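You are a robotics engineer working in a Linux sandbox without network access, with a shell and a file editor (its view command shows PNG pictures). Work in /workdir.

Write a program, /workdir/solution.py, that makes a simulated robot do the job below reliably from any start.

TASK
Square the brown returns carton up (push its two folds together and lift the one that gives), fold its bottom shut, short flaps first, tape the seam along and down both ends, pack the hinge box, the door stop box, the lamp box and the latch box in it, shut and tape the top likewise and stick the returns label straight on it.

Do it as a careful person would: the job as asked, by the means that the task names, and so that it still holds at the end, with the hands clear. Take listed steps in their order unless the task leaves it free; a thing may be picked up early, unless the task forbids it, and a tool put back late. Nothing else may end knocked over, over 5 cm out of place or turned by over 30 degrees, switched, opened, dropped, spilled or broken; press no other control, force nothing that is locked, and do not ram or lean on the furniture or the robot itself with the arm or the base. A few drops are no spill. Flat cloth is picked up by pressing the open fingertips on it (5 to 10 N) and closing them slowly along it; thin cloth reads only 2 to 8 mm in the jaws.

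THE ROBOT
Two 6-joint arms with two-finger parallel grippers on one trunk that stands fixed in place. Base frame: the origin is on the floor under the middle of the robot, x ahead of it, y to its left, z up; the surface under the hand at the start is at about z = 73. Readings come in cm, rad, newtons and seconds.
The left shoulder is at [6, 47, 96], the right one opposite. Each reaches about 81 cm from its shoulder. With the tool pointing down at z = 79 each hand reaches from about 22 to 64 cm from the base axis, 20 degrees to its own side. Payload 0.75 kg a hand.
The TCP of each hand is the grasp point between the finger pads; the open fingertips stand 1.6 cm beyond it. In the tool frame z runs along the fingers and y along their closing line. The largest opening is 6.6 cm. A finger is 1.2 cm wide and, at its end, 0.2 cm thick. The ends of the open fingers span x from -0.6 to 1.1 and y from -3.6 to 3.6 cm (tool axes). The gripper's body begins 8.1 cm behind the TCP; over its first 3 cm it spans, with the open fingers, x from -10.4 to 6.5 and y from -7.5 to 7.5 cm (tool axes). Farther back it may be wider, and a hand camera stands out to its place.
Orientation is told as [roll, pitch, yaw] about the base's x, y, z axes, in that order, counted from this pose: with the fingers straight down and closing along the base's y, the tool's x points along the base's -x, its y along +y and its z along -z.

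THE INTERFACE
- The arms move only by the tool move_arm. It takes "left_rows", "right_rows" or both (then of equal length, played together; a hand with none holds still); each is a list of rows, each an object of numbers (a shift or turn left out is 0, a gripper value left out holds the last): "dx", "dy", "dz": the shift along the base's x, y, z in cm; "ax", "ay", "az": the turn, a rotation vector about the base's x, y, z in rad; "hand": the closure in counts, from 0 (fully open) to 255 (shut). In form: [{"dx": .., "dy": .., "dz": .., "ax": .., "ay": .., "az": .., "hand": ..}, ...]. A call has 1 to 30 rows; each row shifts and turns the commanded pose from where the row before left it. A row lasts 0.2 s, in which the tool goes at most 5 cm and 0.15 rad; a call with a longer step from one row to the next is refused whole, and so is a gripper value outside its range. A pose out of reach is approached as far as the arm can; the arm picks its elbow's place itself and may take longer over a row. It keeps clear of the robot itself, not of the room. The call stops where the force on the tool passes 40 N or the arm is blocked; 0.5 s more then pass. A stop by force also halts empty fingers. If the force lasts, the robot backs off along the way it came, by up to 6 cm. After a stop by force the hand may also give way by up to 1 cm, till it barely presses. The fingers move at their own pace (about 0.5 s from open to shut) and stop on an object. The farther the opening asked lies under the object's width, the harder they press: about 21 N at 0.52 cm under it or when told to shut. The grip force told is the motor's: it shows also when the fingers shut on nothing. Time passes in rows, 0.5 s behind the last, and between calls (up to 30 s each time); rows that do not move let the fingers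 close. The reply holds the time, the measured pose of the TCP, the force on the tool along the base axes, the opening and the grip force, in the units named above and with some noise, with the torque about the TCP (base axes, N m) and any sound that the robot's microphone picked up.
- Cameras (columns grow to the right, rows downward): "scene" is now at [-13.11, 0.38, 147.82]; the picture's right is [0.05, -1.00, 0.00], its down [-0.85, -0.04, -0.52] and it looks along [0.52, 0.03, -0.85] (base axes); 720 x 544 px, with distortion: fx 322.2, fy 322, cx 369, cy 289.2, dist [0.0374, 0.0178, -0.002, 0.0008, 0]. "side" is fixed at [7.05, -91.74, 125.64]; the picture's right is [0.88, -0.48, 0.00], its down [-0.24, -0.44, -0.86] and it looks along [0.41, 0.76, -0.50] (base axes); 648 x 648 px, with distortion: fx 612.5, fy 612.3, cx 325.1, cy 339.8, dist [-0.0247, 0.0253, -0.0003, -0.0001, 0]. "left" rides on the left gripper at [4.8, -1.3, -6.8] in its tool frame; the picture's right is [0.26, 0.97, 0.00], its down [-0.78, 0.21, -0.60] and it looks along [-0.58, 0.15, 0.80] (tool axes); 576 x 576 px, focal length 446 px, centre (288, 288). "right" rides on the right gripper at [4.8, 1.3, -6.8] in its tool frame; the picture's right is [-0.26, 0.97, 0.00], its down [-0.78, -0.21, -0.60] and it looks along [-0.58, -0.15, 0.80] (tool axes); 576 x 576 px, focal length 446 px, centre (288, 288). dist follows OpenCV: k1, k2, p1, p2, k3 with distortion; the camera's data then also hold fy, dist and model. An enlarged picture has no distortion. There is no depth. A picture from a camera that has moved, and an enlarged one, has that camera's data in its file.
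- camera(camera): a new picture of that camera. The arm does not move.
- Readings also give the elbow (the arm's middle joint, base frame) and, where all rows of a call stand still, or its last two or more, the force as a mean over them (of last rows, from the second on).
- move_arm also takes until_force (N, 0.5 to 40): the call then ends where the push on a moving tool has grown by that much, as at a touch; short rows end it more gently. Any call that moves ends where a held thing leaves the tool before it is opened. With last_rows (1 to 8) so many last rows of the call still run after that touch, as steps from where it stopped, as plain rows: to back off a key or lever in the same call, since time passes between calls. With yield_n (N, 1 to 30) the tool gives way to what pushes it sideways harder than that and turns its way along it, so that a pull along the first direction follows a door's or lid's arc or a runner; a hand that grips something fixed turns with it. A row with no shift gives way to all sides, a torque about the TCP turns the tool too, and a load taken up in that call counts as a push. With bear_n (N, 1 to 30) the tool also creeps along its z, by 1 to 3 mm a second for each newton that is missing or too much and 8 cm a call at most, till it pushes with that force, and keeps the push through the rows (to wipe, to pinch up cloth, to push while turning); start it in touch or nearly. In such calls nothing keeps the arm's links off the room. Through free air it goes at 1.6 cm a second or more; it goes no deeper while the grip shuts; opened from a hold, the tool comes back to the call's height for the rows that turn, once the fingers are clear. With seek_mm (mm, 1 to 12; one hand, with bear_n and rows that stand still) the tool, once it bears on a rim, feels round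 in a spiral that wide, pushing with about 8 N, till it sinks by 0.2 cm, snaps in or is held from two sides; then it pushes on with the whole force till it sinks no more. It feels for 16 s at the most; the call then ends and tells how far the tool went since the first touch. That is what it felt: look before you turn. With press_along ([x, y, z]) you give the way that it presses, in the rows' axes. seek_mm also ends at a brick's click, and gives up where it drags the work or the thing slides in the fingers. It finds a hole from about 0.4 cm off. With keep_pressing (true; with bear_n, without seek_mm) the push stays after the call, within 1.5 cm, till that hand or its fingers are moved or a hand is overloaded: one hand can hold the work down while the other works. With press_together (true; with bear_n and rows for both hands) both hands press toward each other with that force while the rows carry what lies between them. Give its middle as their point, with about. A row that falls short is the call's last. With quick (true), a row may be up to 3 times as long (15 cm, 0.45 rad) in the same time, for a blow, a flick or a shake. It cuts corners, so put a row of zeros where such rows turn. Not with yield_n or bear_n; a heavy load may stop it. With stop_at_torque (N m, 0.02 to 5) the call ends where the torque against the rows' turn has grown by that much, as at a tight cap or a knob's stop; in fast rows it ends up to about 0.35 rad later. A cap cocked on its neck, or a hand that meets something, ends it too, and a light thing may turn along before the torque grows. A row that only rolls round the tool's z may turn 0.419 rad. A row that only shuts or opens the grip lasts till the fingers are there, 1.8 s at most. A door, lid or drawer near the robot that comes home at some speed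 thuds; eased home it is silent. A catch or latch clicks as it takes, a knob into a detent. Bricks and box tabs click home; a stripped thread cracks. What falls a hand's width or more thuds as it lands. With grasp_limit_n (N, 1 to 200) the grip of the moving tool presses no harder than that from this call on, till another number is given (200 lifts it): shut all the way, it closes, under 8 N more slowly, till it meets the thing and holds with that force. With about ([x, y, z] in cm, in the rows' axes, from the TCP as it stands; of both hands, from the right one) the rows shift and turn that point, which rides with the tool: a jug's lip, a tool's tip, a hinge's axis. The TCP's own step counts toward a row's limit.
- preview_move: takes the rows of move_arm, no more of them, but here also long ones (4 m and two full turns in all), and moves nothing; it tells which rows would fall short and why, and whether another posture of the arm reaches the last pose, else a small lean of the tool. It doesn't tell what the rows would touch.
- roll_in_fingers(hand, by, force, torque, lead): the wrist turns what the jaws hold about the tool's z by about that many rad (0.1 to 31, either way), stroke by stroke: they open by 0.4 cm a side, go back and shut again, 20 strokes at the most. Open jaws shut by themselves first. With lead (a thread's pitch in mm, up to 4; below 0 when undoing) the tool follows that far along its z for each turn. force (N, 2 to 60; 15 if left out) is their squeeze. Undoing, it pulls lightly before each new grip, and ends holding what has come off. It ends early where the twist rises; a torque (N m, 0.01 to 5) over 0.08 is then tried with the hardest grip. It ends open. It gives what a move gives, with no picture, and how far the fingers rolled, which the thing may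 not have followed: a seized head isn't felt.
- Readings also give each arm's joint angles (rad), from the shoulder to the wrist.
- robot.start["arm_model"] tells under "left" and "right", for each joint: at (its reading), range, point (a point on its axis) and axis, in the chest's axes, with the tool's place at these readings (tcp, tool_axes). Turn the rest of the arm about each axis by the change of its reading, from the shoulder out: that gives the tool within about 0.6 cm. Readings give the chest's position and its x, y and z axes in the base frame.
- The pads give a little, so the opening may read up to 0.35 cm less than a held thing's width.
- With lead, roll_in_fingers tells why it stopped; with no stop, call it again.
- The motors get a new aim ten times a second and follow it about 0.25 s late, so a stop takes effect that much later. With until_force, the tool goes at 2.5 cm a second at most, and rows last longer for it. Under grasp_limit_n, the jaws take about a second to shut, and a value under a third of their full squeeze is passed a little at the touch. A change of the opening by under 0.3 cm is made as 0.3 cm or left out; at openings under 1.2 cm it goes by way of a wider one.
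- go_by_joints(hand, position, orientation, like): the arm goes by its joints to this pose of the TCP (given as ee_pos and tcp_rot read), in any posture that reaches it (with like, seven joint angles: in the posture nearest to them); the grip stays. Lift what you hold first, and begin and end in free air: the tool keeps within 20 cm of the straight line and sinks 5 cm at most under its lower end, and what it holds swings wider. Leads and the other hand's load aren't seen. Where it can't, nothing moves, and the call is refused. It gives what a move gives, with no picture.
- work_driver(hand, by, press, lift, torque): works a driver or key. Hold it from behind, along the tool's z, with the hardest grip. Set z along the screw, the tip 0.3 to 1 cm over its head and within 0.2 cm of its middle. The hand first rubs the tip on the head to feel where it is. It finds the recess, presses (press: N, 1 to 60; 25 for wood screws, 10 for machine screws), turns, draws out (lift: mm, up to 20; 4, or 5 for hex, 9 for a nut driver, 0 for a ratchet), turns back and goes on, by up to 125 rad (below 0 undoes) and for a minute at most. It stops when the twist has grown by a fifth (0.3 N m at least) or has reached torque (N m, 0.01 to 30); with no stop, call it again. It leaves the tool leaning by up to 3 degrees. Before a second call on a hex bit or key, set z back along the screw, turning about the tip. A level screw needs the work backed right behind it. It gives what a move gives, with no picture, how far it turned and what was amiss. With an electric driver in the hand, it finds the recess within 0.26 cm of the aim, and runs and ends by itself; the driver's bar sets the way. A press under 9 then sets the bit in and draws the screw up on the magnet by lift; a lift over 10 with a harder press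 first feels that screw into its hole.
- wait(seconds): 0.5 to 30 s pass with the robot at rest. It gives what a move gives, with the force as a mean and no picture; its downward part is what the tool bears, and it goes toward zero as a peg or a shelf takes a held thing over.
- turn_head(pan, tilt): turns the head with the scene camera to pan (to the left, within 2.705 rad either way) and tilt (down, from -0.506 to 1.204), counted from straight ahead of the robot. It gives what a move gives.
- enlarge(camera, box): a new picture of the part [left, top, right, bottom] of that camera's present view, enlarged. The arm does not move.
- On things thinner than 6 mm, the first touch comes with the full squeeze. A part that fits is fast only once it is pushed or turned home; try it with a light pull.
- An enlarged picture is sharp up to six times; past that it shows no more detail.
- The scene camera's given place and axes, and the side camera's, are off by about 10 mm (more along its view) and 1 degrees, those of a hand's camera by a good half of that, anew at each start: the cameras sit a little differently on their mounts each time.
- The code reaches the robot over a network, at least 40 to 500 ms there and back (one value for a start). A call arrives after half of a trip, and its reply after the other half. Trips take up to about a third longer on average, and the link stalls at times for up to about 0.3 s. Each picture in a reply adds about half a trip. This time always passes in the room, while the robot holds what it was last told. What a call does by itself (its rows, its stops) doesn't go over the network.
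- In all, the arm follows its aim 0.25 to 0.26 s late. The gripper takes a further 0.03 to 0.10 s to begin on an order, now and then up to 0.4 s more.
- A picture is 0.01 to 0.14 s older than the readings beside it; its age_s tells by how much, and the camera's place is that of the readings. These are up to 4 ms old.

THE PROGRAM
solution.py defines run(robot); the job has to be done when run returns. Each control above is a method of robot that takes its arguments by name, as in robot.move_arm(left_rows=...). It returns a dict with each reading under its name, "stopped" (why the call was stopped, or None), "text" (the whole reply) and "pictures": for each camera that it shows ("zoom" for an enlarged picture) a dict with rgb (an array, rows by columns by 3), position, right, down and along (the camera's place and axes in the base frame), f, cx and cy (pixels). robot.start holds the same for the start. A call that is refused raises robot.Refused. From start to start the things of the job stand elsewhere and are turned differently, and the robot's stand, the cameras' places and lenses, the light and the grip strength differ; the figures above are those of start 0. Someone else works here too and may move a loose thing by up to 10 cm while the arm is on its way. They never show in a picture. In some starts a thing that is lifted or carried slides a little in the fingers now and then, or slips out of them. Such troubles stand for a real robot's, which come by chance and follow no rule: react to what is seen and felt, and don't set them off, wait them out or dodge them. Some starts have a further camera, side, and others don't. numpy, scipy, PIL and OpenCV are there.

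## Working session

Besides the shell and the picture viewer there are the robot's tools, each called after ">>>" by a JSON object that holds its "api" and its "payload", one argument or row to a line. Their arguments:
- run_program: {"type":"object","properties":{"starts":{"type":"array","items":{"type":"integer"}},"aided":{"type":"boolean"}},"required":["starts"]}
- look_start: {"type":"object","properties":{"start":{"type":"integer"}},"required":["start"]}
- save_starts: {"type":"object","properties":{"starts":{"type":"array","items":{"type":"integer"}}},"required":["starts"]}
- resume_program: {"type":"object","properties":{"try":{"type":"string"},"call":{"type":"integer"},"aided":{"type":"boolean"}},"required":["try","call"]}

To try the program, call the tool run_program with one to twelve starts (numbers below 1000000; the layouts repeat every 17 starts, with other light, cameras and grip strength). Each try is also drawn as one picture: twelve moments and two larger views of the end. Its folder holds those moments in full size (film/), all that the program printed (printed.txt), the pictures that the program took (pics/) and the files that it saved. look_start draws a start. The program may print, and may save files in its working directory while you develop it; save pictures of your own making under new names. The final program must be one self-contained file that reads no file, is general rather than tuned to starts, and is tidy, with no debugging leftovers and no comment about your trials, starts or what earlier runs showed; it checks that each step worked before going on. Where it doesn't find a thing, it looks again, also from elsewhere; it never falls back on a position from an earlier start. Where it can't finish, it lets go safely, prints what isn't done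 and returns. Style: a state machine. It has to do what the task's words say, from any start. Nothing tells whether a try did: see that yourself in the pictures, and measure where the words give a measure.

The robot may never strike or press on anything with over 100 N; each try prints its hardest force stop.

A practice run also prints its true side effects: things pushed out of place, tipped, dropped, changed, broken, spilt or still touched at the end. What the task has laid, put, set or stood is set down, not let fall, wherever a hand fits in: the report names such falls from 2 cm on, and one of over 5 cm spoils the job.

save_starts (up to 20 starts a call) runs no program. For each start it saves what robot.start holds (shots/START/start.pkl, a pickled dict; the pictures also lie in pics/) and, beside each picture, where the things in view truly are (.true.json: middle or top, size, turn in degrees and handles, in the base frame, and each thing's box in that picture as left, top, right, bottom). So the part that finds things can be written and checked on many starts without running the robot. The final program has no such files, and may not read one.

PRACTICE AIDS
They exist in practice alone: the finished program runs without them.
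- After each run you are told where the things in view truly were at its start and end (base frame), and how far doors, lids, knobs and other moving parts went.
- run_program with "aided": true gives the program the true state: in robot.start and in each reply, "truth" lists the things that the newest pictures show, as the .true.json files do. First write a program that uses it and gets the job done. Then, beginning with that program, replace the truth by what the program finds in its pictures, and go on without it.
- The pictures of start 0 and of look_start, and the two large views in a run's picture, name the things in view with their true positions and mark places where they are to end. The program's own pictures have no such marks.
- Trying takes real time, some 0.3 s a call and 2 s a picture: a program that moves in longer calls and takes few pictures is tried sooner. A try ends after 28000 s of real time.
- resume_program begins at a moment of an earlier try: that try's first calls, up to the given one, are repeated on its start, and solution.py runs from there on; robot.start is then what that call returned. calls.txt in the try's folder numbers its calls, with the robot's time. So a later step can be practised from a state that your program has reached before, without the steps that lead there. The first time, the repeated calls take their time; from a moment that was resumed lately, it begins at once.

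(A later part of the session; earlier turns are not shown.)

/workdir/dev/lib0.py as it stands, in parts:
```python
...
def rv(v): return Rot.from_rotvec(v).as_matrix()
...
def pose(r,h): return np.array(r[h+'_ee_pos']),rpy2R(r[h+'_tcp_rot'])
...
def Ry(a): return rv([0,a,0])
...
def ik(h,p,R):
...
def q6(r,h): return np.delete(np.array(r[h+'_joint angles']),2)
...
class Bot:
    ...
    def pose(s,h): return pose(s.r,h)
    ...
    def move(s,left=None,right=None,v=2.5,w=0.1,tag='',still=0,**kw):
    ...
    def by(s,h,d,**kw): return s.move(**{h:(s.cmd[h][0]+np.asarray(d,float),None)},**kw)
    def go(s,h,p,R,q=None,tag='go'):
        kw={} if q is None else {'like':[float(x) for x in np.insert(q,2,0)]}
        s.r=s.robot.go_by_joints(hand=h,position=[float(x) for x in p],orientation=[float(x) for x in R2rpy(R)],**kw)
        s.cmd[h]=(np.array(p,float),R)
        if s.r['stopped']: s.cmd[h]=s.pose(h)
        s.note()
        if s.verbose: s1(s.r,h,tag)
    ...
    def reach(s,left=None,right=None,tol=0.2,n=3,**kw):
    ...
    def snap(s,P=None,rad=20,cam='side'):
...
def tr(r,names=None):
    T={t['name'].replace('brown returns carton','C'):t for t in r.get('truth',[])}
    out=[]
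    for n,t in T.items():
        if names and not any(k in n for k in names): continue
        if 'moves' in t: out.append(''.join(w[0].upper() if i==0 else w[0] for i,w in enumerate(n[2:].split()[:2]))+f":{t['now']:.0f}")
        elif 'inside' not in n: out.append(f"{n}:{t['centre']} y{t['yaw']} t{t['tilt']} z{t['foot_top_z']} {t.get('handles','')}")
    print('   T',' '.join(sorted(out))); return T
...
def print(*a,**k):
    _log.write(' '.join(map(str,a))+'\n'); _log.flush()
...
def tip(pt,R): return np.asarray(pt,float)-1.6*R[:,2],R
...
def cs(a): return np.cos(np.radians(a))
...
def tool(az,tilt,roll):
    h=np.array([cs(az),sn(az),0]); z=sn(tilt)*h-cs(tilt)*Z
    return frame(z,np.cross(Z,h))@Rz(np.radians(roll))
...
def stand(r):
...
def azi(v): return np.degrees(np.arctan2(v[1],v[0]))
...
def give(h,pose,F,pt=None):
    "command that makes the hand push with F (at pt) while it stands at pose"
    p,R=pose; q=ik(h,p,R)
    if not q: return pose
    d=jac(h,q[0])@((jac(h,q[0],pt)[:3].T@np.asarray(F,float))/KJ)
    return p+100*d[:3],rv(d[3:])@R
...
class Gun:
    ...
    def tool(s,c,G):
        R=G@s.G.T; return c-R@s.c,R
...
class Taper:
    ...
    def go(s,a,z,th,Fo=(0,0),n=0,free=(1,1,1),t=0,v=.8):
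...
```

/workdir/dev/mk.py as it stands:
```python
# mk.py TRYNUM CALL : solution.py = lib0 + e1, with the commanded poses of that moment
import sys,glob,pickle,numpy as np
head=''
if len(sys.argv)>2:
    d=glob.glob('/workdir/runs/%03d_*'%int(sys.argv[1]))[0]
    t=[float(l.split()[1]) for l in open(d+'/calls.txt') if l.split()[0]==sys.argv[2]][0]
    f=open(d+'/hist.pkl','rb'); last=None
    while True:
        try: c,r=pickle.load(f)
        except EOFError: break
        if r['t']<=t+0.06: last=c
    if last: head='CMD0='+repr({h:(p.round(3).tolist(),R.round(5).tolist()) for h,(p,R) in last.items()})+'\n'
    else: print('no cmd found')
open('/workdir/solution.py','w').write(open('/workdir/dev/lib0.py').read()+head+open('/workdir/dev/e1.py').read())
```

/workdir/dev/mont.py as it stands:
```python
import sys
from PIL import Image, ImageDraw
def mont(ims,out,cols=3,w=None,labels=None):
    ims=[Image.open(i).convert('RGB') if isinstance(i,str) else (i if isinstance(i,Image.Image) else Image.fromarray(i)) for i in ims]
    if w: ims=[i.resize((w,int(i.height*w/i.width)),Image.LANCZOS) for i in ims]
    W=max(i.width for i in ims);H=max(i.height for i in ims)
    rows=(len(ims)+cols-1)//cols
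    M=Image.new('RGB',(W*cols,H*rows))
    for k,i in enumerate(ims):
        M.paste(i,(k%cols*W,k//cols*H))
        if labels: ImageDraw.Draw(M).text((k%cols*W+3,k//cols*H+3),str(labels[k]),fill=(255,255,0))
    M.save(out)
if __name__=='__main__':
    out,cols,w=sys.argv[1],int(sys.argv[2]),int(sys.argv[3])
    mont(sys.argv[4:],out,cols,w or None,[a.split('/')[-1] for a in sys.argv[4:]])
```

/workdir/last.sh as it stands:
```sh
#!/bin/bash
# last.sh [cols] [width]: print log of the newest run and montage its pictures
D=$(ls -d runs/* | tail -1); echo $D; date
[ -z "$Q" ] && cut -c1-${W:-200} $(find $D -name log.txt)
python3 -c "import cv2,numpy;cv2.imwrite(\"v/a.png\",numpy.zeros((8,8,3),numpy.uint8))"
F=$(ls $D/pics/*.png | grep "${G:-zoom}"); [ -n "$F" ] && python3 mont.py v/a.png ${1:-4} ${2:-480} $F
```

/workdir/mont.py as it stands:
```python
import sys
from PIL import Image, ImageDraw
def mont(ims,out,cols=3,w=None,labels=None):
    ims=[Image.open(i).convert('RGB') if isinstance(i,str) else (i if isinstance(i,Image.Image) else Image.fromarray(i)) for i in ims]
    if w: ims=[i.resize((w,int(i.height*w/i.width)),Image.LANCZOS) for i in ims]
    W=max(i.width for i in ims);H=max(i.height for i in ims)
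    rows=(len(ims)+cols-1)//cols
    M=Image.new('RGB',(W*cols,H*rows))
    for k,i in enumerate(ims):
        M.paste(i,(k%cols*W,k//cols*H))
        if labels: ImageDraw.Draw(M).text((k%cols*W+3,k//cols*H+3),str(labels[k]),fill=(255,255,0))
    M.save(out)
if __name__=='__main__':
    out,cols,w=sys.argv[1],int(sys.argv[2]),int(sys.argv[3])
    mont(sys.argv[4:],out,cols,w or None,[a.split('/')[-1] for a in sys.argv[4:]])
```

```bash
cd /workdir; W=170 ./last.sh 5 380
```

```text
runs/056_start14
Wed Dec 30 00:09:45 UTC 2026
 t=309.4 r p[38.11, -59.23, 97.03] r[0.025, 0.831, -2.835] F[-3.3, 4.0, -6.0] T[-0.21, 0.21, -0.02] w2.18 g32.8 
(array([ 42.6, -56.4,  97.7]), array([ 34. , -60.4,  98.1]), 15.0, 3)
down t=312.0 r p[38.98, -60.3, 85.67] r[0.086, 0.876, -2.854] F[0.9, -1.2, 0.4] T[-0.2, 0.43, -0.07] w2.18 g33.0 
(array([ 43.7, -58. ,  86.6]), array([ 34.8, -61.3,  86.6]), 10.0, 2)
down t=313.7 r p[38.5, -59.06, 79.09] r[0.012, 0.871, -2.889] F[-0.5, -0.7, 0.3] T[-0.14, 0.42, -0.05] w2.18 g33.1 
(array([ 43.2, -56.8,  80. ]), array([ 34.4, -60.3,  80. ]), 11.0, 0)
down t=314.8 r p[38.4, -58.97, 76.77] r[-0.004, 0.868, -2.904] F[-2.9, 1.4, 0.9] T[-0.18, 0.46, -0.02] w2.18 g32.7 
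set t=315.7 r p[38.39, -58.86, 76.05] r[-0.003, 0.869, -2.897] F[-2.0, 2.0, 0.5] T[-0.16, 0.41, -0.01] w2.18 g33.2 
(array([ 43.1, -56.6,  76.9]), array([ 34.3, -60.2,  77. ]), 12.0, 1)
set t=316.8 r p[38.41, -58.87, 75.45] r[-0.002, 0.869, -2.897] F[-3.0, 2.3, 0.6] T[-0.15, 0.42, -0.02] w2.18 g32.4 
(array([ 43.1, -56.6,  76.3]), array([ 34.3, -60.2,  76.4]), 12.0, 1)
set t=317.8 r p[38.65, -58.99, 75.0] r[0.005, 0.881, -2.89] F[-3.3, 2.9, 6.4] T[-0.22, 0.33, 0.01] w2.18 g33.1 
(array([ 43.3, -56.7,  75.9]), array([ 34.5, -60.3,  75.9]), 12.0, 0)
set t=318.8 r p[38.74, -59.15, 74.94] r[0.014, 0.885, -2.892] F[-5.9, 3.2, 33.1] T[-0.79, 5.3, -0.08] w2.18 g33.4 
(array([ 43.4, -56.9,  75.9]), array([ 34.6, -60.4,  75.8]), 11.0, 0)
grip t=321.3 r p[38.73, -59.16, 74.98] r[0.007, 0.885, -2.899] F[-1.7, -0.1, 2.6] T[-0.14, 0.51, -0.05] w6.58 g0.0 
(array([ 43.4, -56.9,  75.9]), array([ 34.6, -60.4,  75.8]), 11.0, 1)
 t=322.9 r p[29.91, -61.39, 81.24] r[0.019, 0.89, -2.882] F[2.0, -2.3, -5.5] T[-0.12, 0.07, -0.01] w6.58 g0.0 
 t=324.5 r p[29.51, -60.89, 93.1] r[-0.005, 0.89, -2.899] F[-0.5, 0.5, -5.1] T[-0.09, -0.01, -0.03] w6.58 g0.0 
(array([ 43.4, -56.9,  75.9]), array([ 34.6, -60.4,  75.9]), 11.0, 0)
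grip t=325.8 l p[39.84, 13.18, 100.47] r[-1.096, 0.033, -0.291] F[1.0, -0.2, -1.5] T[-0.09, 0.04, 0.0] w6.59 g0.1 
jgo left [ 0.41  0.34  1.67  1.17  1.29 -0.32] [ 1.21  0.32  1.78  0.74 -0.22  2.19]
 t=331.2 l p[32.6, -5.44, 98.44] r[-0.651, 0.859, 1.274] F[0.6, -0.9, 2.0] T[0.24, -0.15, -0.08] w6.59 g0.1 
    ! ['left hand out of reach, approached as far as the arm can: row 24 (row 24: joint 6 at its end (1 is at the shoulder); short by 1.3 cm and 0.07 rad)']
jgo right [-1.13 -0.26  2.59  1.14  1.    1.01] [-0.28  0.54  1.41  0.9   1.99  0.9 ]
 t=335.3 r p[44.69, -43.32, 100.67] r[-0.023, 1.16, -1.183] F[-7.9, 3.6, 0.2] T[0.02, 0.0, -0.13] w6.58 g0.1 
 t=336.3 l p[32.32, -6.0, 96.58] r[-0.67, 0.845, 1.225] F[-0.4, -0.4, 3.0] T[0.38, -0.47, -0.29] w6.59 g0.0 
 t=336.3 r p[44.69, -42.77, 96.19] r[0.004, 1.154, -1.152] F[1.4, -0.6, 2.5] T[0.09, 0.09, 0.01] w6.58 g0.0 
    ! ['left hand out of reach, approached as far as the arm can: row 2 (row 2: joint 6 at its end (1 is at the shoulder); short by 2.5 cm and 0.017 rad)']
 reach2 [-0.21  0.18  0.15] t=340.3 l p[31.08, -11.59, 86.13] r[-0.588, 0.864, 1.3] F[-4.1, 7.0, 3.3] T[0.09, 0.12, -0.04] w6.59 g0.0 
 reach2 [0.06 0.11 0.07] t=340.3 r p[43.44, -39.08, 86.07] r[0.003, 1.15, -1.15] F[0.9, 0.2, 1.6] T[0.0, 0.1, 0.07] w6.58 g0.1 
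```

View /workdir/v/a.png

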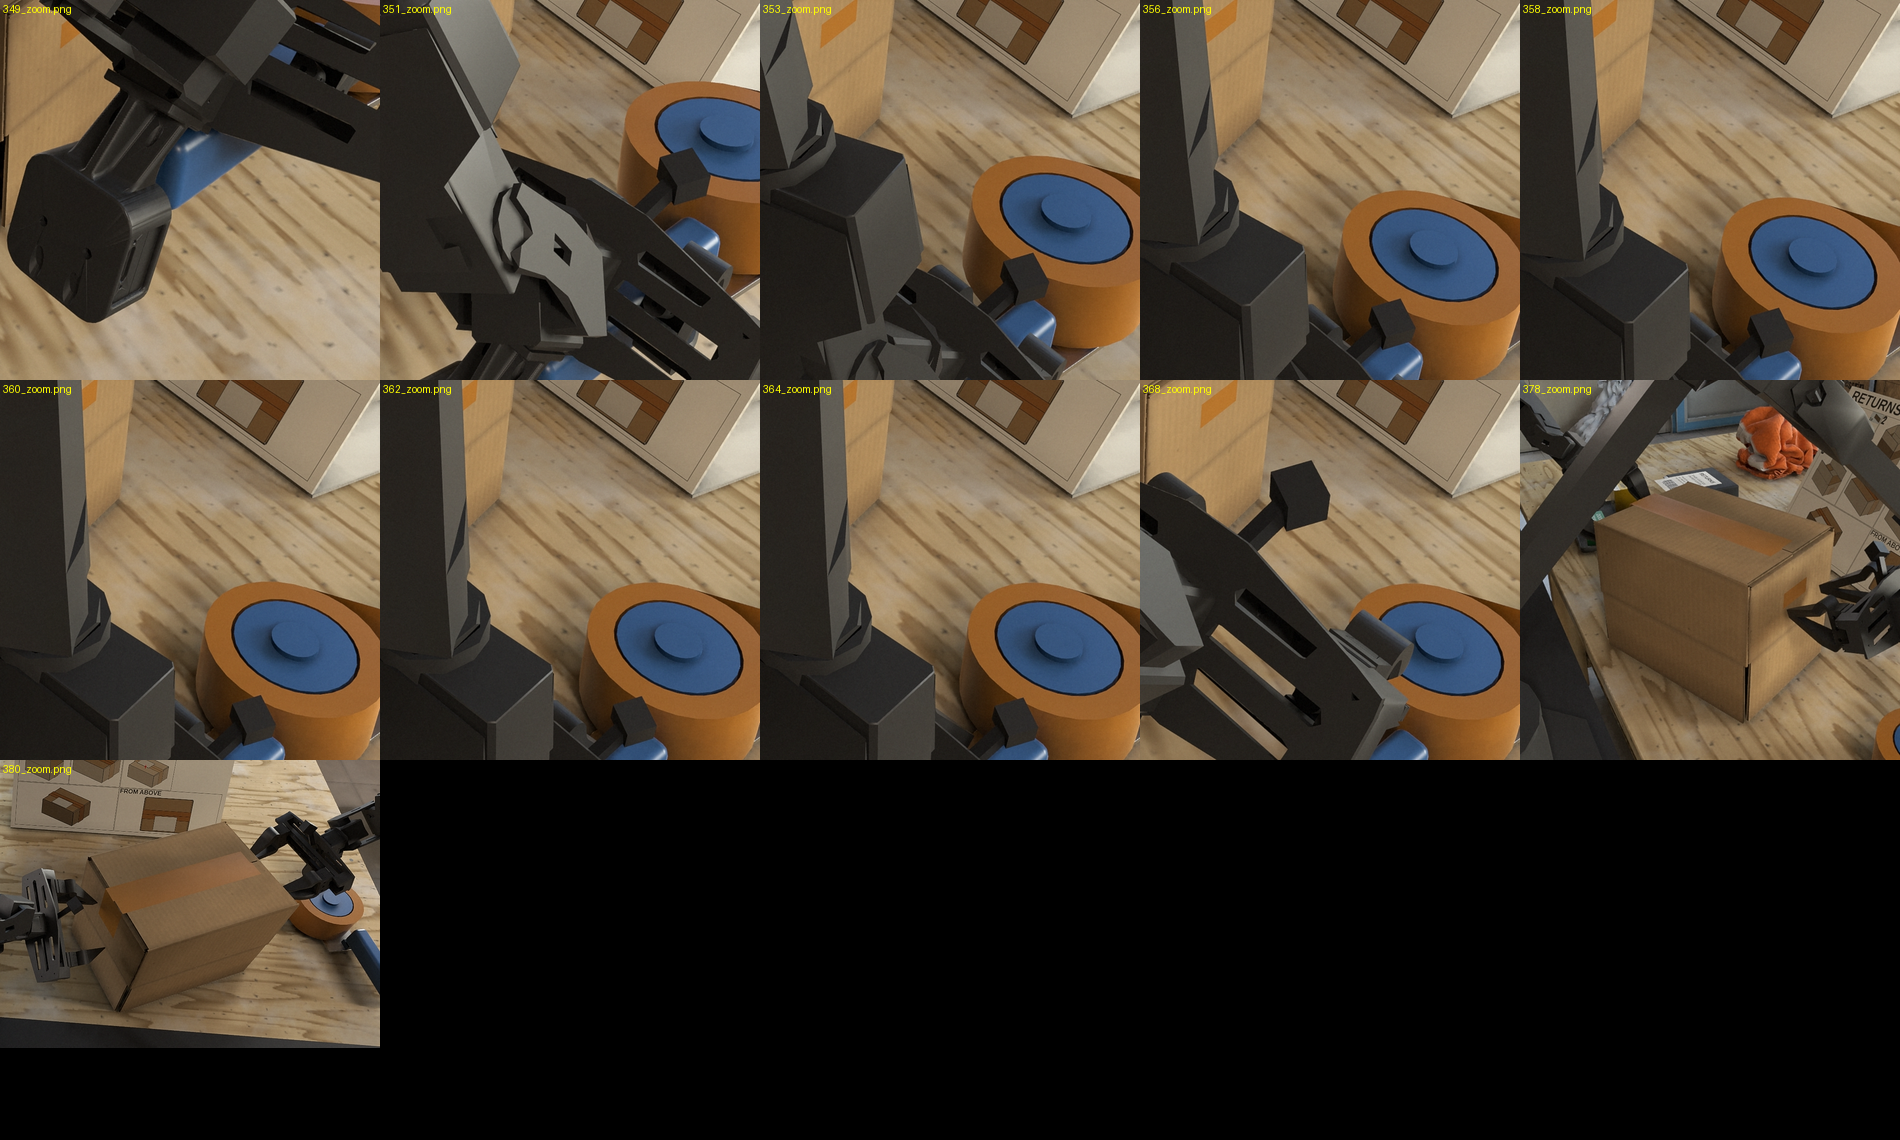

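```bash
cd /workdir
cat > dev/e1.py <<'E'
def endpose(h,c,e,roll,beta,gap=12.17):
    d=e if h=='left' else -e
    R=rv(np.radians(roll)*e)@tool(azi(d),90,0)@Ry(np.radians(beta))
    return tip(c-gap*d,R)
def run(robot):
    b=Bot(robot)
    r=robot.camera(camera='scene'); L,A,R_,B,th,e,m=stand(r); c=(L+R_)/2+85.4*Z
    R0={'left':-160,'right':-180}; h='left'
    print(q6(b.r,h),q6(b.r,'right'))
    b.by(h,-8*e+10*Z)
    P=endpose(h,c+10*Z,e,R0[h],-10,21); print(ik(h,*P)); b.go(h,*P,q=[q for q in ik(h,*P) if q[4]<0][0]); print(q6(b.r,h))
    b.move(**{h:endpose(h,c,e,R0[h],-22,16) for h in R0})
    b.reach(**{h:endpose(h,c,e,R0[h],-22,12.8) for h in R0}); b.snap(c,24)
    off={h:b.cmd[h][0]-endpose(h,c,e,R0[h],-22,12.8)[0] for h in R0}
    def at(h,z,a,F=7):
        r=R0[h]+a; p,R=give(h,endpose(h,c+(z-85.4)*Z,e,r,22*cs(r)),F*(e if h=='left' else -e)); return p+off[h],R
    def look():
        r=b.snap(c,24); tr(r,['C']); print('   gap',(b.pose('right')[0]-b.pose('left')[0])@e)
    b.move(**{h:at(h,85.4,0) for h in R0},v=.4,still=2); look()
    b.move(**{h:at(h,91,0) for h in R0},v=1); look()
    for a0,z in((0,91),(45,91),(90,90),(135,87)):
        b.move(**{h:[at(h,z,a0+a) for a in(15,30,45)] for h in R0},v=1,w=.09); look()
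    b.move(**{h:at(h,81,180) for h in R0},v=1); look()
    b.move(**{h:at(h,79.3,180) for h in R0},v=.5); look()
    b.move(**{h:endpose(h,c-6*Z,e,R0[h]+180,22,17) for h in R0},v=1); look(); b.snap(c,24,'scene')
E
tail -4 runs/056_start14/calls.txt;  python3 dev/mk.py 56 319
```

```text
317 340.3 s move_arm
318 340.3 s enlarge
319 340.4 s camera
320 340.5 s enlarge
```

```bash
cd /workdir; python3 dev/mk.py 56 317
```

```text
(no output)
```

>>> {"api": "resume_program", "payload": {
  "try": "056_start14",
  "call": 317,
  "aided": true
}}

```text
start 14: the program ran to its end; ended at 376 s after 30 calls; force stops 0; side effects: none; picture: runs/057_start14/film.png
truly, at the start (base frame, cm): brown returns carton middle [42.0, -11.8, 73.2], turned -90.0 degrees; hinge box middle [32.9, 24.1, 74.9], turned -95.0 degrees; brown returns carton inside top [37.5, -11.8, 81.8], turned -90.0 degrees; door stop box middle [31.9, 13.9, 75.4], turned -95.0 degrees; lamp box middle [40.7, 23.3, 76.3], turned -95.0 degrees; latch box middle [39.9, 13.1, 75.1], turned -95.0 degrees; returns label middle [51.9, 15.7, 80.5], turned -90.0 degrees; brown returns carton left bottom flap middle [33.0, -8.3, 73.9], turned to 0.0 degrees (shut 90.0, open 0.0); brown returns carton front bottom flap middle [32.6, -11.8, 73.2], turned to 0.0 degrees (shut 90.0, open 0.0); brown returns carton left wall middle [42.0, -8.3, 73.9], turned to 2.0 degrees (shut 90.0, open 0.0); brown returns carton back bottom flap middle [32.6, -28.8, 74.2], turned to 0.0 degrees (shut 90.0, open 0.0); brown returns carton back wall middle [42.0, -28.8, 74.2], turned to 178.0 degrees (shut 90.0, open 0.0); brown returns carton left top flap middle [51.0, -8.3, 73.9], turned to 0.0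 degrees (shut 90.0, open 0.0); brown returns carton front top flap middle [51.4, -11.8, 73.2], turned to 0.0 degrees (shut 90.0, open 0.0); brown returns carton right bottom flap middle [33.0, -32.3, 73.5], turned to -0.0 degrees (shut 90.0, open 0.0); spares tray middle [36.4, 18.5, 73.6], turned -95.0 degrees
truly, at the end (base frame, cm): brown returns carton middle [32.8, -27.6, 86.6], turned -66.0 degrees; hinge box middle [32.9, 24.1, 74.9], turned -95.0 degrees; brown returns carton inside top [40.7, -24.1, 91.1], turned -66.0 degrees; door stop box middle [31.9, 13.9, 75.4], turned -95.0 degrees; lamp box middle [40.7, 23.3, 76.3], turned -95.0 degrees; latch box middle [39.9, 13.1, 75.1], turned -95.0 degrees; returns label middle [51.9, 15.7, 80.5], turned -90.0 degrees; brown returns carton left top flap middle [35.9, -13.0, 77.7], turned to 1.4 degrees (shut 90.0, open 0.0); brown returns carton left wall middle [35.8, -12.9, 86.6], turned to 90.6 degrees (shut 90.0, open 0.0); brown returns carton right bottom flap middle [43.8, -31.3, 91.3], turned to 89.9 degrees (shut 90.0, open 0.0); brown returns carton right wall middle [45.6, -35.2, 86.6], turned to 90.6 degrees (shut 90.0, open 0.0); brown returns carton left bottom flap middle [37.6, -16.8, 91.3], turned to 89.9 degrees (shut 90.0, open 0.0); brown returns carton front top flap middle [32.9, -27.6, 77.3], turned to 1.1 degrees (shut 90.0, open 0.0); brown returns carton front bottom flap middle [36.7, -25.9, 91.7], turned to 90.1 degrees (shut 90.0, open 0.0); brown returns carton back wall middle [48.6, -20.5, 86.6], turned to 89.4 degrees (shut 90.0, open 0.0); brown returns carton right top flap middle [45.5, -35.1, 77.7], turned to 1.3 degrees (shut 90.0, open 0.0)
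truly, parts that move: brown returns carton left bottom flap turns from 90 (shut) to 0 (open) degrees: 0 at the start, 0 to 90 on the way, 89.9 at the end; brown returns carton front bottom flap turns from 90 (shut) to 0 (open) degrees: 0 at the start, 0 to 90.2 on the way, 90.1 at the end; brown returns carton left wall turns from 90 (shut) to 0 (open) degrees: 2 at the start, 2 to 90.7 on the way, 90.6 at the end; brown returns carton back bottom flap turns from 90 (shut) to 0 (open) degrees: 0 at the start, 0 to 90.2 on the way, 90.2 at the end; brown returns carton back wall turns from 90 (shut) to 0 (open) degrees: 178 at the start, 89.3 to 178 on the way, 89.4 at the end; brown returns carton left top flap turns from 90 (shut) to 0 (open) degrees: 0 at the start, -1 to 2.5 on the way, 1.4 at the end; brown returns carton front top flap turns from 90 (shut) to 0 (open) degrees: 0 at the start, -2.8 to 1.5 on the way, 1.1 at the end; brown returns carton right bottom flap turns from 90 (shut) to 0 (open) degrees: -0 at the start, -0 to 90 on the way, 89.9 at the end
```

```bash
cd /workdir; W=170 ./last.sh 5 380
```

```text
runs/057_start14
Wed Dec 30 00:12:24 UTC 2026
[ 1.18  0.68  1.56  0.47 -0.11  2.26] [-0.19  0.71  1.63  0.85  1.67  0.64]
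 t=342.2 l p[28.29, -5.0, 95.91] r[-0.612, 0.866, 1.279] F[3.4, -6.2, -4.0] T[-0.02, -0.05, 0.11] w6.59 g0.1 
[array([ 1.2 ,  0.39,  2.03, -2.99,  0.69, -0.45]), array([ 1.2 ,  0.39,  2.03,  0.15, -0.69,  2.69])]
go t=344.5 l p[28.57, -4.64, 95.09] r[-1.089, 1.171, 0.929] F[1.3, -1.7, 3.5] T[0.19, 0.06, 0.01] w6.59 g0.1 
[ 1.19  0.4   2.03  0.16 -0.68  2.68]
 t=346.9 l p[30.28, -8.72, 84.8] r[-0.731, 1.037, 1.317] F[-1.3, 6.9, 2.7] T[-0.13, 0.02, 0.01] w6.59 g0.0 
 t=346.9 r p[45.02, -44.3, 105.11] r[-0.063, 1.174, -1.204] F[0.6, 1.4, -3.8] T[-0.09, -0.07, -0.02] w6.58 g0.0 
 reach2 [-0.1  -0.17 -0.26] t=351.5 l p[31.43, -12.6, 85.7] r[-0.696, 1.012, 1.34] F[-0.2, 1.5, -4.3] T[-0.09, -0.02, 0.05] w6.59 g0.1 
 reach2 [ 0.05 -0.03 -0.14] t=351.5 r p[43.15, -38.58, 85.86] r[-0.003, 1.157, -1.15] F[-6.3, 2.1, 1.8] T[-0.04, -0.08, -0.07] w6.58 g0.2 
 t=353.7 l p[31.55, -13.03, 86.39] r[-0.733, 1.03, 1.293] F[-7.8, 17.3, 2.4] T[0.19, 0.07, -0.36] w6.59 g0.0 
 t=353.7 r p[43.3, -38.51, 85.66] r[0.0, 1.149, -1.157] F[5.4, -10.2, -0.1] T[-0.07, -0.01, 0.28] w6.58 g0.0 
   T Bb:90 Bw:89 C:[29.6, -29.1, 86.6] y-67.0 t90 z[81.6, 91.7]  Fb:90 Ft:1 Lb:90 Lt:-1 Lw:91 Rb:90 Rt:1 Rw:91
   gap 28.051976842452213
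 t=355.5 l p[31.57, -13.06, 90.78] r[-0.722, 1.021, 1.3] F[-5.6, 10.5, -4.6] T[-0.02, -0.07, -0.28] w6.59 g0.0 
 t=355.5 r p[43.06, -38.56, 90.58] r[-0.042, 1.16, -1.192] F[7.1, -10.8, -3.8] T[-0.06, -0.09, 0.4] w6.58 g0.0 
   T Bb:90 Bw:89 C:[29.7, -29.1, 86.6] y-67.0 t90 z[81.6, 91.7]  Fb:90 Ft:1 Lb:90 Lt:-1 Lw:91 Rb:90 Rt:1 Rw:91
   gap 27.966649454609524
 t=358.3 l p[31.96, -13.59, 93.3] r[-1.473, 0.441, 0.595] F[-4.2, 8.6, 4.4] T[0.3, 0.42, -0.2] w6.57 g0.1 
 t=358.3 r p[43.27, -38.93, 91.46] r[1.269, 0.733, -0.023] F[4.7, -11.2, 4.2] T[-0.33, 0.1, 0.28] w6.55 g0.0 
   T Bb:90 Bw:89 C:[30.4, -29.1, 86.6] y-69.0 t90 z[81.6, 91.7]  Fb:90 Ft:0 Lb:90 Lt:-1 Lw:91 Rb:90 Rt:1 Rw:91
   gap 27.748147545554406
 t=361.3 l p[32.0, -13.42, 92.5] r[-1.504, -0.332, 0.258] F[-1.9, 3.9, 1.1] T[0.04, 0.15, 0.08] w6.55 g0.1 
 t=361.3 r p[43.22, -38.52, 91.17] r[1.58, 0.007, 0.365] F[-4.9, -5.9, 6.2] T[-0.24, 0.09, 0.03] w6.51 g0.0 
   T Bb:90 Bw:89 C:[31.7, -28.2, 86.6] y-70.0 t90 z[81.6, 91.7]  Fb:90 Ft:-3 Lb:90 Lt:-1 Lw:91 Rb:90 Rt:1 Rw:91
   gap 27.49216538202633
 t=364.4 l p[33.05, -12.58, 90.14] r[-0.883, -0.969, -0.33] F[-1.3, 6.5, -4.6] T[-0.04, 0.16, 0.19] w6.59 g0.2 
 t=364.4 r p[43.51, -38.09, 89.42] r[1.382, -0.74, 0.703] F[1.9, -6.4, -2.2] T[-0.03, 0.0, -0.13] w6.57 g0.0 
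   T Bb:90 Bw:89 C:[33.4, -27.2, 86.6] y-69.0 t90 z[81.6, 91.7]  Fb:90 Ft:-2 Lb:90 Lt:-1 Lw:91 Rb:90 Rt:1 Rw:91
   gap 27.565132260415176
 t=366.8 l p[32.11, -13.18, 89.02] r[0.756, -1.051, -1.862] F[-5.0, 13.1, 2.3] T[0.23, 0.19, -0.37] w6.59 g0.1 
 t=366.8 r p[43.18, -38.41, 86.81] r[0.049, -1.225, 1.939] F[11.2, -10.0, -4.3] T[-0.07, 0.11, 0.43] w6.58 g0.1 
   T Bb:90 Bw:89 C:[33.3, -27.7, 86.7] y-67.0 t90 z[81.6, 91.8]  Fb:90 Ft:1 Lb:90 Lt:-1 Lw:91 Rb:90 Rt:1 Rw:91
   gap 27.55157557262708
 t=368.9 l p[32.12, -12.97, 83.04] r[0.761, -1.04, -1.86] F[-5.6, 14.5, 3.8] T[0.26, 0.08, -0.24] w6.59 g0.1 
 t=368.9 r p[43.05, -38.29, 81.76] r[0.0, -1.232, 1.983] F[-1.0, -7.2, 6.3] T[0.01, 0.19, 0.27] w6.58 g0.0 
   T Bb:90 Bw:89 C:[33.2, -27.6, 86.6] y-68.0 t90 z[81.6, 91.7]  Fb:90 Ft:1 Lb:90 Lt:-1 Lw:91 Rb:90 Rt:1 Rw:91
   gap 27.578290222091848
 t=370.3 l p[32.11, -13.13, 81.65] r[0.766, -1.047, -1.866] F[-4.5, 10.5, 4.0] T[0.14, 0.04, -0.03] w6.59 g0.1 
 t=370.3 r p[42.84, -38.06, 79.82] r[0.014, -1.23, 1.978] F[-3.4, -4.2, 2.9] T[-0.01, 0.1, 0.1] w6.58 g0.1 
   T Bt:1 C:[34.4, -27.2, 88.2] y-67.0 t95 z[83.2, 93.3]  Fb:90 Ft:1 Lb:90 Lt:2 Lw:91 Rb:90 Rt:7 Rw:91
   gap 27.1408876778702
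 t=375.6 l p[29.83, -7.83, 77.96] r[0.735, -1.026, -1.829] F[1.9, -6.9, -5.7] T[0.16, 0.08, 0.02] w6.59 g0.1 
 t=375.6 r p[45.34, -45.19, 99.16] r[0.045, -1.246, 1.95] F[-0.2, 0.3, -3.6] T[-0.12, -0.08, -0.02] w6.58 g0.1 
   T Bb:90 Bw:89 C:[32.8, -27.6, 86.6] y-66.0 t90 z[81.6, 91.7]  Fb:90 Ft:1 Lb:90 Lt:1 Lw:91 Rb:90 Rt:1 Rw:91
   gap 40.44597928965898
```

View /workdir/v/a.png

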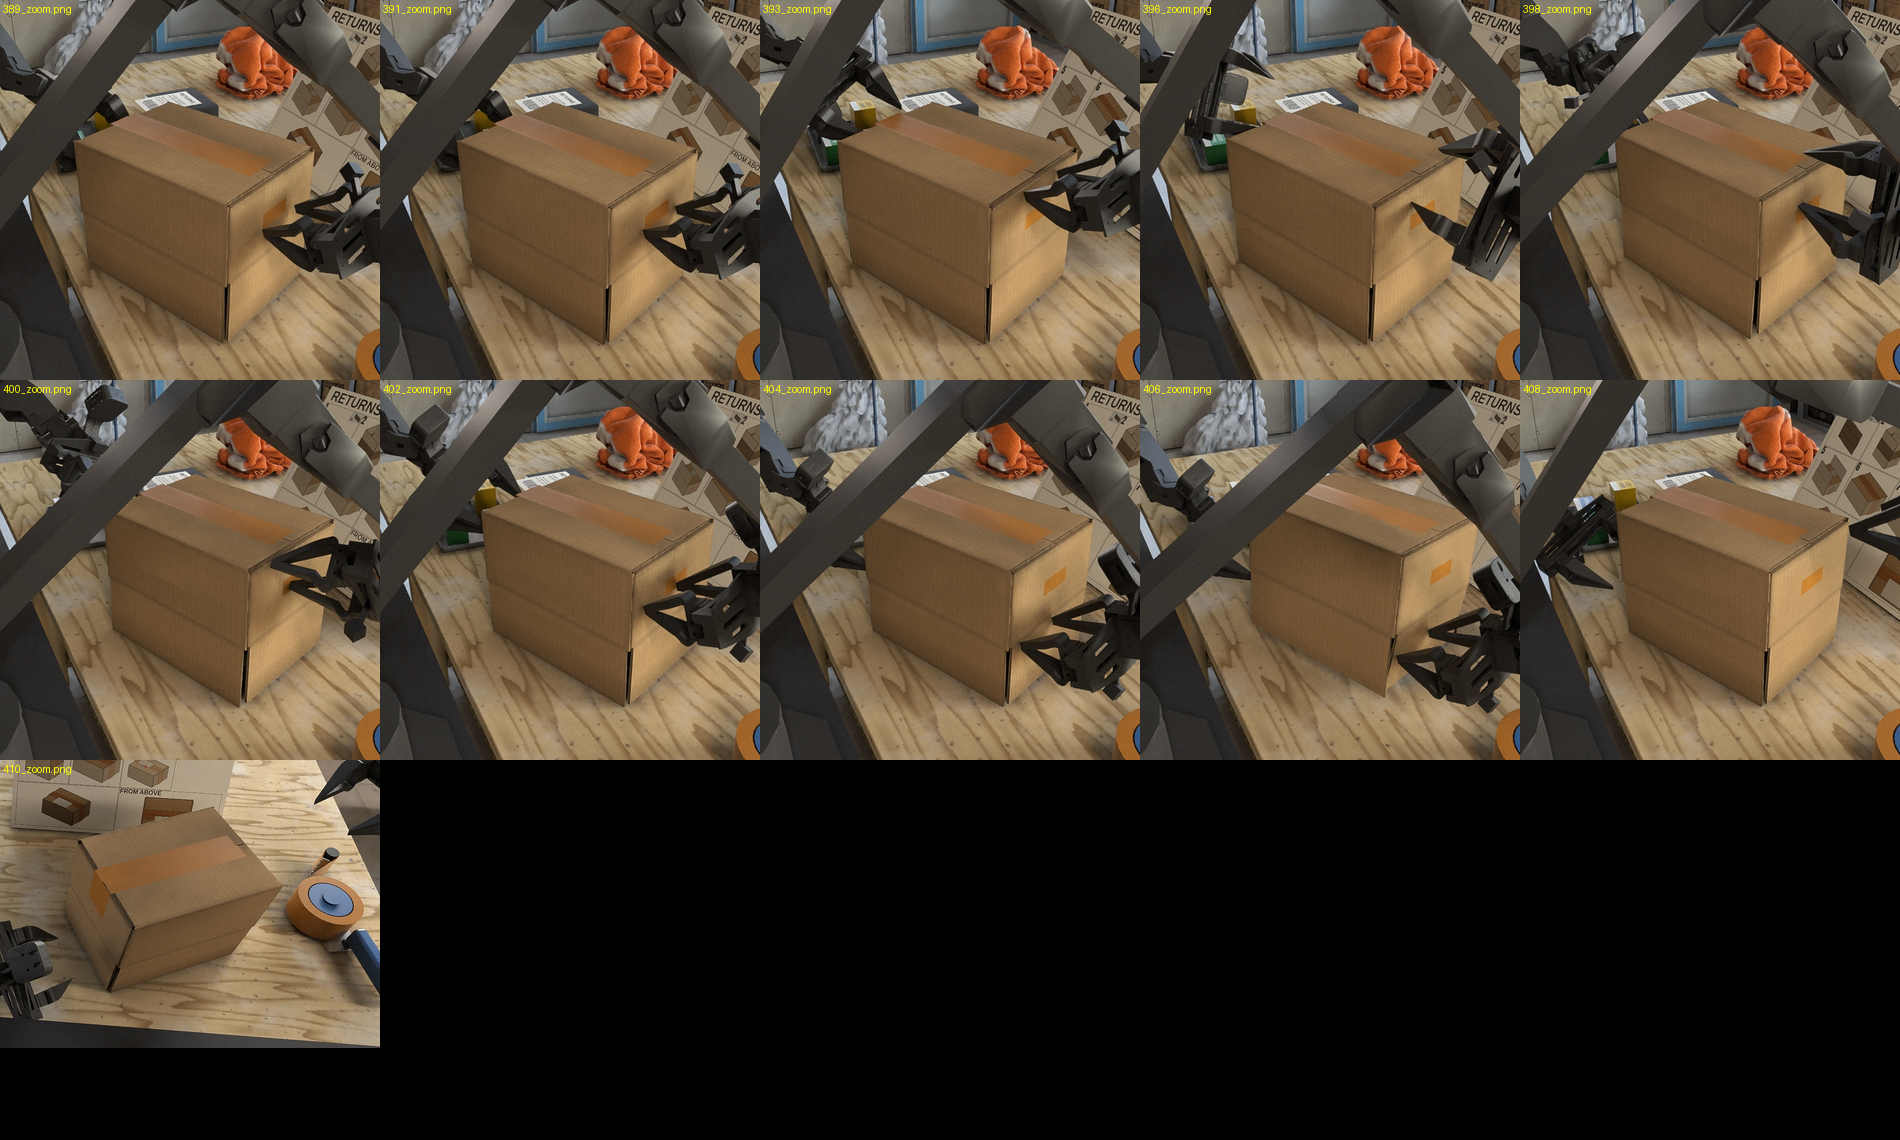

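```bash
cd /workdir
cat > dev/e1.py <<'E'
def endpose(h,c,e,roll,beta,gap=12.17):
    d=e if h=='left' else -e
    R=rv(np.radians(roll)*e)@tool(azi(d),90,0)@Ry(np.radians(beta))
    return tip(c-gap*d,R)
def run(robot):
    b=Bot(robot)
    r=robot.camera(camera='scene'); L,A,R_,B,th,e,m=stand(r); c=(L+R_)/2+85.4*Z
    R0={'left':-160,'right':-180}
    off={h:b.cmd[h][0]-b.pose(h)[0] for h in R0}; print(off)
    def at(h,z,a,F=18):
        r=R0[h]+a; p,R=give(h,endpose(h,c+(z-85.4)*Z,e,r,22*cs(r)),F*(e if h=='left' else -e)); return p+off[h],R
    print([(at(h,85.4,0)[0]-at(h,85.4,0,0)[0]) for h in R0])
    def look():
        r=b.snap(c,24); tr(r,['C']); print('   gap',(b.pose('right')[0]-b.pose('left')[0])@e)
    b.move(**{h:at(h,85.4,0) for h in R0},v=.4,still=2); look()
    b.move(**{h:at(h,91,0) for h in R0},v=1); look()
    for a0,z in((0,91),(45,91),(90,90),(135,87)):
        b.move(**{h:[at(h,z,a0+a) for a in(15,30,45)] for h in R0},v=1,w=.09); look()
    b.move(**{h:at(h,81,180) for h in R0},v=1); look()
    b.move(**{h:at(h,79.3,180) for h in R0},v=.5); look()
    b.move(**{h:at(h,79.3,180,-25) for h in R0},v=1); look(); b.snap(c,24,'scene')
E
sed -n '318,330p' runs/057_start14/calls.txt
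```

```text
318 340.3 s camera
319 342.2 s move_arm
320 344.5 s go_by_joints
321 346.9 s move_arm
322 347.8 s move_arm
323 350.0 s move_arm
324 350.8 s move_arm
325 351.5 s move_arm
326 351.6 s camera
327 351.7 s enlarge
328 353.7 s move_arm
329 353.7 s enlarge
330 355.5 s move_arm
```

```bash
cd /workdir; python3 dev/mk.py 57 325
```

```text
(no output)
```

>>> {"api": "resume_program", "payload": {
  "try": "057_start14",
  "call": 325,
  "aided": true
}}

```text
start 14: the program ran to its end; ended at 379 s after 23 calls; force stops 3, the hardest at 52 N; side effects: returns carton is still touched; returns carton left is still touched; returns carton left bottom is still touched; returns carton right top is still touched; picture: runs/058_start14/film.png
truly, at the start (base frame, cm): brown returns carton middle [42.0, -11.8, 73.2], turned -90.0 degrees; hinge box middle [32.9, 24.1, 74.9], turned -95.0 degrees; brown returns carton inside top [37.5, -11.8, 81.8], turned -90.0 degrees; door stop box middle [31.9, 13.9, 75.4], turned -95.0 degrees; lamp box middle [40.7, 23.3, 76.3], turned -95.0 degrees; latch box middle [39.9, 13.1, 75.1], turned -95.0 degrees; returns label middle [51.9, 15.7, 80.5], turned -90.0 degrees; brown returns carton left bottom flap middle [33.0, -8.3, 73.9], turned to 0.0 degrees (shut 90.0, open 0.0); brown returns carton front bottom flap middle [32.6, -11.8, 73.2], turned to 0.0 degrees (shut 90.0, open 0.0); brown returns carton left wall middle [42.0, -8.3, 73.9], turned to 2.0 degrees (shut 90.0, open 0.0); brown returns carton back bottom flap middle [32.6, -28.8, 74.2], turned to 0.0 degrees (shut 90.0, open 0.0); brown returns carton back wall middle [42.0, -28.8, 74.2], turned to 178.0 degrees (shut 90.0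, open 0.0); brown returns carton left top flap middle [51.0, -8.3, 73.9], turned to 0.0 degrees (shut 90.0, open 0.0); brown returns carton front top flap middle [51.4, -11.8, 73.2], turned to 0.0 degrees (shut 90.0, open 0.0); brown returns carton right bottom flap middle [33.0, -32.3, 73.5], turned to -0.0 degrees (shut 90.0, open 0.0); spares tray middle [36.4, 18.5, 73.6], turned -95.0 degrees
truly, at the end (base frame, cm): brown returns carton middle [35.6, -27.9, 86.6], turned -63.0 degrees; hinge box middle [32.9, 24.1, 74.9], turned -95.0 degrees; brown returns carton inside top [43.3, -24.0, 91.1], turned -63.0 degrees; door stop box middle [31.9, 13.9, 75.4], turned -95.0 degrees; lamp box middle [40.7, 23.3, 76.3], turned -95.0 degrees; returns label middle [51.9, 15.7, 80.5], turned -90.0 degrees; brown returns carton right top flap middle [47.8, -32.9, 78.2], turned to 28.9 degrees (shut 90.0, open 0.0); brown returns carton left bottom flap middle [39.8, -16.8, 91.3], turned to 89.9 degrees (shut 90.0, open 0.0); brown returns carton left wall middle [37.7, -13.0, 86.6], turned to 90.7 degrees (shut 90.0, open 0.0); brown returns carton right wall middle [48.8, -34.7, 86.6], turned to 90.7 degrees (shut 90.0, open 0.0); brown returns carton front top flap middle [35.6, -27.9, 77.3], turned to -0.1 degrees (shut 90.0, open 0.0); brown returns carton front bottom flap middle [39.4, -26.0, 91.7], turned to 90.1 degrees (shut 90.0, open 0.0); brown returns carton right bottom flap middle [46.8, -30.9, 91.3], turned to 89.9 degrees (shut 90.0, open 0.0); brown returns carton back top flap middle [50.9, -19.9, 77.3], turned to 0.9 degrees (shut 90.0, open 0.0); brown returns carton back bottom flap middle [47.1, -21.8, 91.7], turned to 90.2 degrees (shut 90.0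, open 0.0); brown returns carton left top flap middle [37.7, -13.0, 77.7], turned to -0.9 degrees (shut 90.0, open 0.0)
truly, parts that move: brown returns carton left bottom flap turns from 90 (shut) to 0 (open) degrees: 0 at the start, 0 to 90 on the way, 89.9 at the end; brown returns carton front bottom flap turns from 90 (shut) to 0 (open) degrees: 0 at the start, 0 to 90.2 on the way, 90.1 at the end; brown returns carton left wall turns from 90 (shut) to 0 (open) degrees: 2 at the start, 2 to 90.7 on the way, 90.7 at the end; brown returns carton back bottom flap turns from 90 (shut) to 0 (open) degrees: 0 at the start, 0 to 90.2 on the way, 90.2 at the end; brown returns carton back wall turns from 90 (shut) to 0 (open) degrees: 178 at the start, 89.3 to 178 on the way, 89.3 at the end; brown returns carton left top flap turns from 90 (shut) to 0 (open) degrees: 0 at the start, -1 to 0 on the way, -0.9 at the end; brown returns carton front top flap turns from 90 (shut) to 0 (open) degrees: 0 at the start, -4.2 to 1.5 on the way, -0.1 at the end; brown returns carton right bottom flap turns from 90 (shut) to 0 (open) degrees: -0 at the start, -0 to 90 on the way, 89.9 at the end
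```

```bash
cd /workdir; W=150 ./last.sh 5 380
```

```text
runs/058_start14
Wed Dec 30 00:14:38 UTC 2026
{'left': array([ 0.6 , -0.49,  3.19]), 'right': array([ -0.03,   2.91, -20.31])}
[array([ 0.37, -0.75,  1.68]), array([-1.17,  3.15,  0.09])]
 t=354.8 l p[31.64, -12.92, 86.37] r[-0.736, 1.028, 1.291] F[-11.0, 22.6, -0.4] T[0.22, 0.16, -0.44] w6.59 g0.0 
 t=354.8 r p[43.16, -38.43, 85.73] r[-0.002, 1.157, -1.154] F[15.4, -21.1, -1.5] T[0.17, 0.1, 0.57] w6.58 g0.1 
   T Bb:90 Bw:89 C:[29.6, -29.1, 86.7] y-67.0 t90 z[81.6, 91.7]  Fb:90 Lb:90 Lt:-1 Lw:91 Rb:90 Rt:1 Rw:91
   gap 27.987781938514487
 t=356.7 l p[31.55, -13.02, 91.14] r[-0.74, 1.019, 1.281] F[-9.8, 19.4, -4.3] T[0.0, -0.01, -0.54] w6.59 g0.5 
 t=356.7 r p[42.94, -38.48, 90.68] r[-0.04, 1.166, -1.185] F[8.2, -19.2, -3.8] T[-0.06, -0.11, 0.69] w6.58 g0.0 
   T Bb:90 Bw:89 C:[29.7, -29.1, 86.7] y-67.0 t90 z[81.6, 91.8]  Fb:90 Lb:90 Lt:-1 Lw:91 Rb:90 Rt:1 Rw:91
   gap 27.890094041217946
 t=359.4 l p[31.49, -13.79, 94.18] r[-1.489, 0.445, 0.584] F[-8.8, 19.8, 6.5] T[0.5, 0.56, -0.37] w6.52 g0.0 
 t=359.4 r p[43.23, -38.86, 91.85] r[1.265, 0.731, -0.017] F[8.6, -21.7, 9.5] T[-0.57, 0.17, 0.62] w6.52 g0.0 
   T Bb:90 Bw:89 C:[30.4, -29.1, 87.1] y-68.0 t90 z[81.6, 92.6]  Fb:90 Lb:90 Lt:-1 Lw:91 Rb:90 Rt:1 Rw:91
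   gap 27.671990858274246
 t=362.4 l p[32.6, -13.22, 93.41] r[-1.515, -0.328, 0.276] F[-5.0, 11.7, 2.2] T[0.03, 0.18, 0.15] w6.51 g0.0 
 t=362.4 r p[43.25, -38.52, 91.77] r[1.59, 0.002, 0.361] F[-1.6, -15.2, 12.7] T[-0.45, 0.1, -0.02] w6.4 g0.0 
   T Bb:90 Bw:89 C:[32.4, -27.8, 86.6] y-71.0 t90 z[81.5, 91.6]  Fb:90 Lb:90 Lt:-1 Lw:91 Rb:90 Rt:1 Rw:91
   gap 27.44830550977074
 t=365.6 l p[33.31, -12.9, 92.09] r[-0.935, -0.993, -0.286] F[-5.2, 15.5, 0.8] T[0.05, 0.03, 0.37] w6.57 g0.1 
 t=365.6 r p[43.64, -38.4, 90.04] r[1.389, -0.746, 0.686] F[3.2, -15.7, 2.1] T[-0.23, -0.08, -0.34] w6.5 g0.1 
   T Bb:90 Bw:89 C:[34.4, -27.0, 86.6] y-71.0 t90 z[81.6, 91.7]  Fb:90 Lb:90 Lt:-1 Lw:91 Rb:90 Rt:1 Rw:91
   gap 27.50412716536876
 t=368.1 l p[31.47, -14.29, 92.94] r[0.836, -1.122, -1.941] F[-12.9, 31.6, 15.9] T[0.17, 1.04, -0.94] w6.5 g0.1 
 t=368.1 r p[43.56, -38.23, 88.6] r[-0.03, -1.249, 2.011] F[15.4, -21.2, 11.1] T[0.04, 0.63, 0.82] w6.57 g0.0 
   T Bb:90 C:[34.1, -27.3, 86.6] y-67.0 t90 z[81.6, 91.7]  Fb:90 Ft:-0 Lb:90 Lt:-1 Lw:91 Rb:90 Rt:1 Rw:91
   gap 26.775255833703145
 t=369.2 l p[31.65, -14.36, 92.95] r[0.876, -1.138, -1.965] F[0.3, -0.8, -0.7] T[-0.24, 0.15, 0.01] w6.57 g0.0 row 3 (left hand): the force on the too
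 t=369.2 r p[43.3, -38.64, 86.58] r[-0.009, -1.23, 1.995] F[2.5, -1.4, -4.9] T[-0.11, -0.1, 0.1] w6.58 g0.0 row 3 (left hand): the force on the tool p
    ! ['stops so far: 1, the hardest at 41 N']
   T Bb:90 C:[34.5, -27.4, 86.7] y-66.0 t90 z[81.6, 91.7]  Fb:90 Ft:-1 Lb:90 Lt:-1 Lw:91 Rb:90 Rt:1 Rw:91
   gap 26.91162016380689
 t=377.3 l p[32.07, -15.11, 92.81] r[1.042, -1.18, -2.121] F[-0.7, 0.0, 1.0] T[0.07, 0.16, -0.03] w6.59 g0.0 row 5 (right hand): the force on the tool
 t=377.3 r p[44.88, -34.82, 75.77] r[-0.195, -1.176, 2.197] F[0.6, -0.8, 3.7] T[-0.52, -0.15, -0.3] w6.58 g0.0 row 5 (right hand): the force on the to
    ! ['the right wrist leant on something, up to 33 N', 'hardest press of base, trunk or arm so far: 35 N', 'stops so far: 2, the hardest at 41 N']
   T Bb:90 Bt:1 C:[35.4, -28.1, 86.6] y-65.0 t89 z[81.6, 91.7]  Fb:90 Ft:-3 Lb:90 Lw:91 Rb:90 Rt:30 Rw:91
   gap 23.183132295970367
 t=378.7 l p[32.03, -15.06, 92.77] r[1.033, -1.187, -2.114] F[-3.0, 4.9, 0.9] T[-0.19, 0.13, -0.09] w6.57 g0.1 row 4 (right hand): the force on the to
 t=378.7 r p[45.0, -34.84, 75.88] r[-0.189, -1.188, 2.187] F[1.1, -1.0, 3.1] T[-0.58, -0.13, -0.28] w6.58 g0.1 row 4 (right hand): the force on the to
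    ! ['hardest press of base, trunk or arm so far: 35 N', 'stops so far: 3, the hardest at 52 N']
   T Bb:90 Bt:1 C:[35.6, -27.9, 86.6] y-63.0 t90 z[81.6, 91.7]  Fb:90 Ft:-0 Lb:90 Lw:91 Rb:90 Rt:29 Rw:91
   gap 23.311123377734408
```

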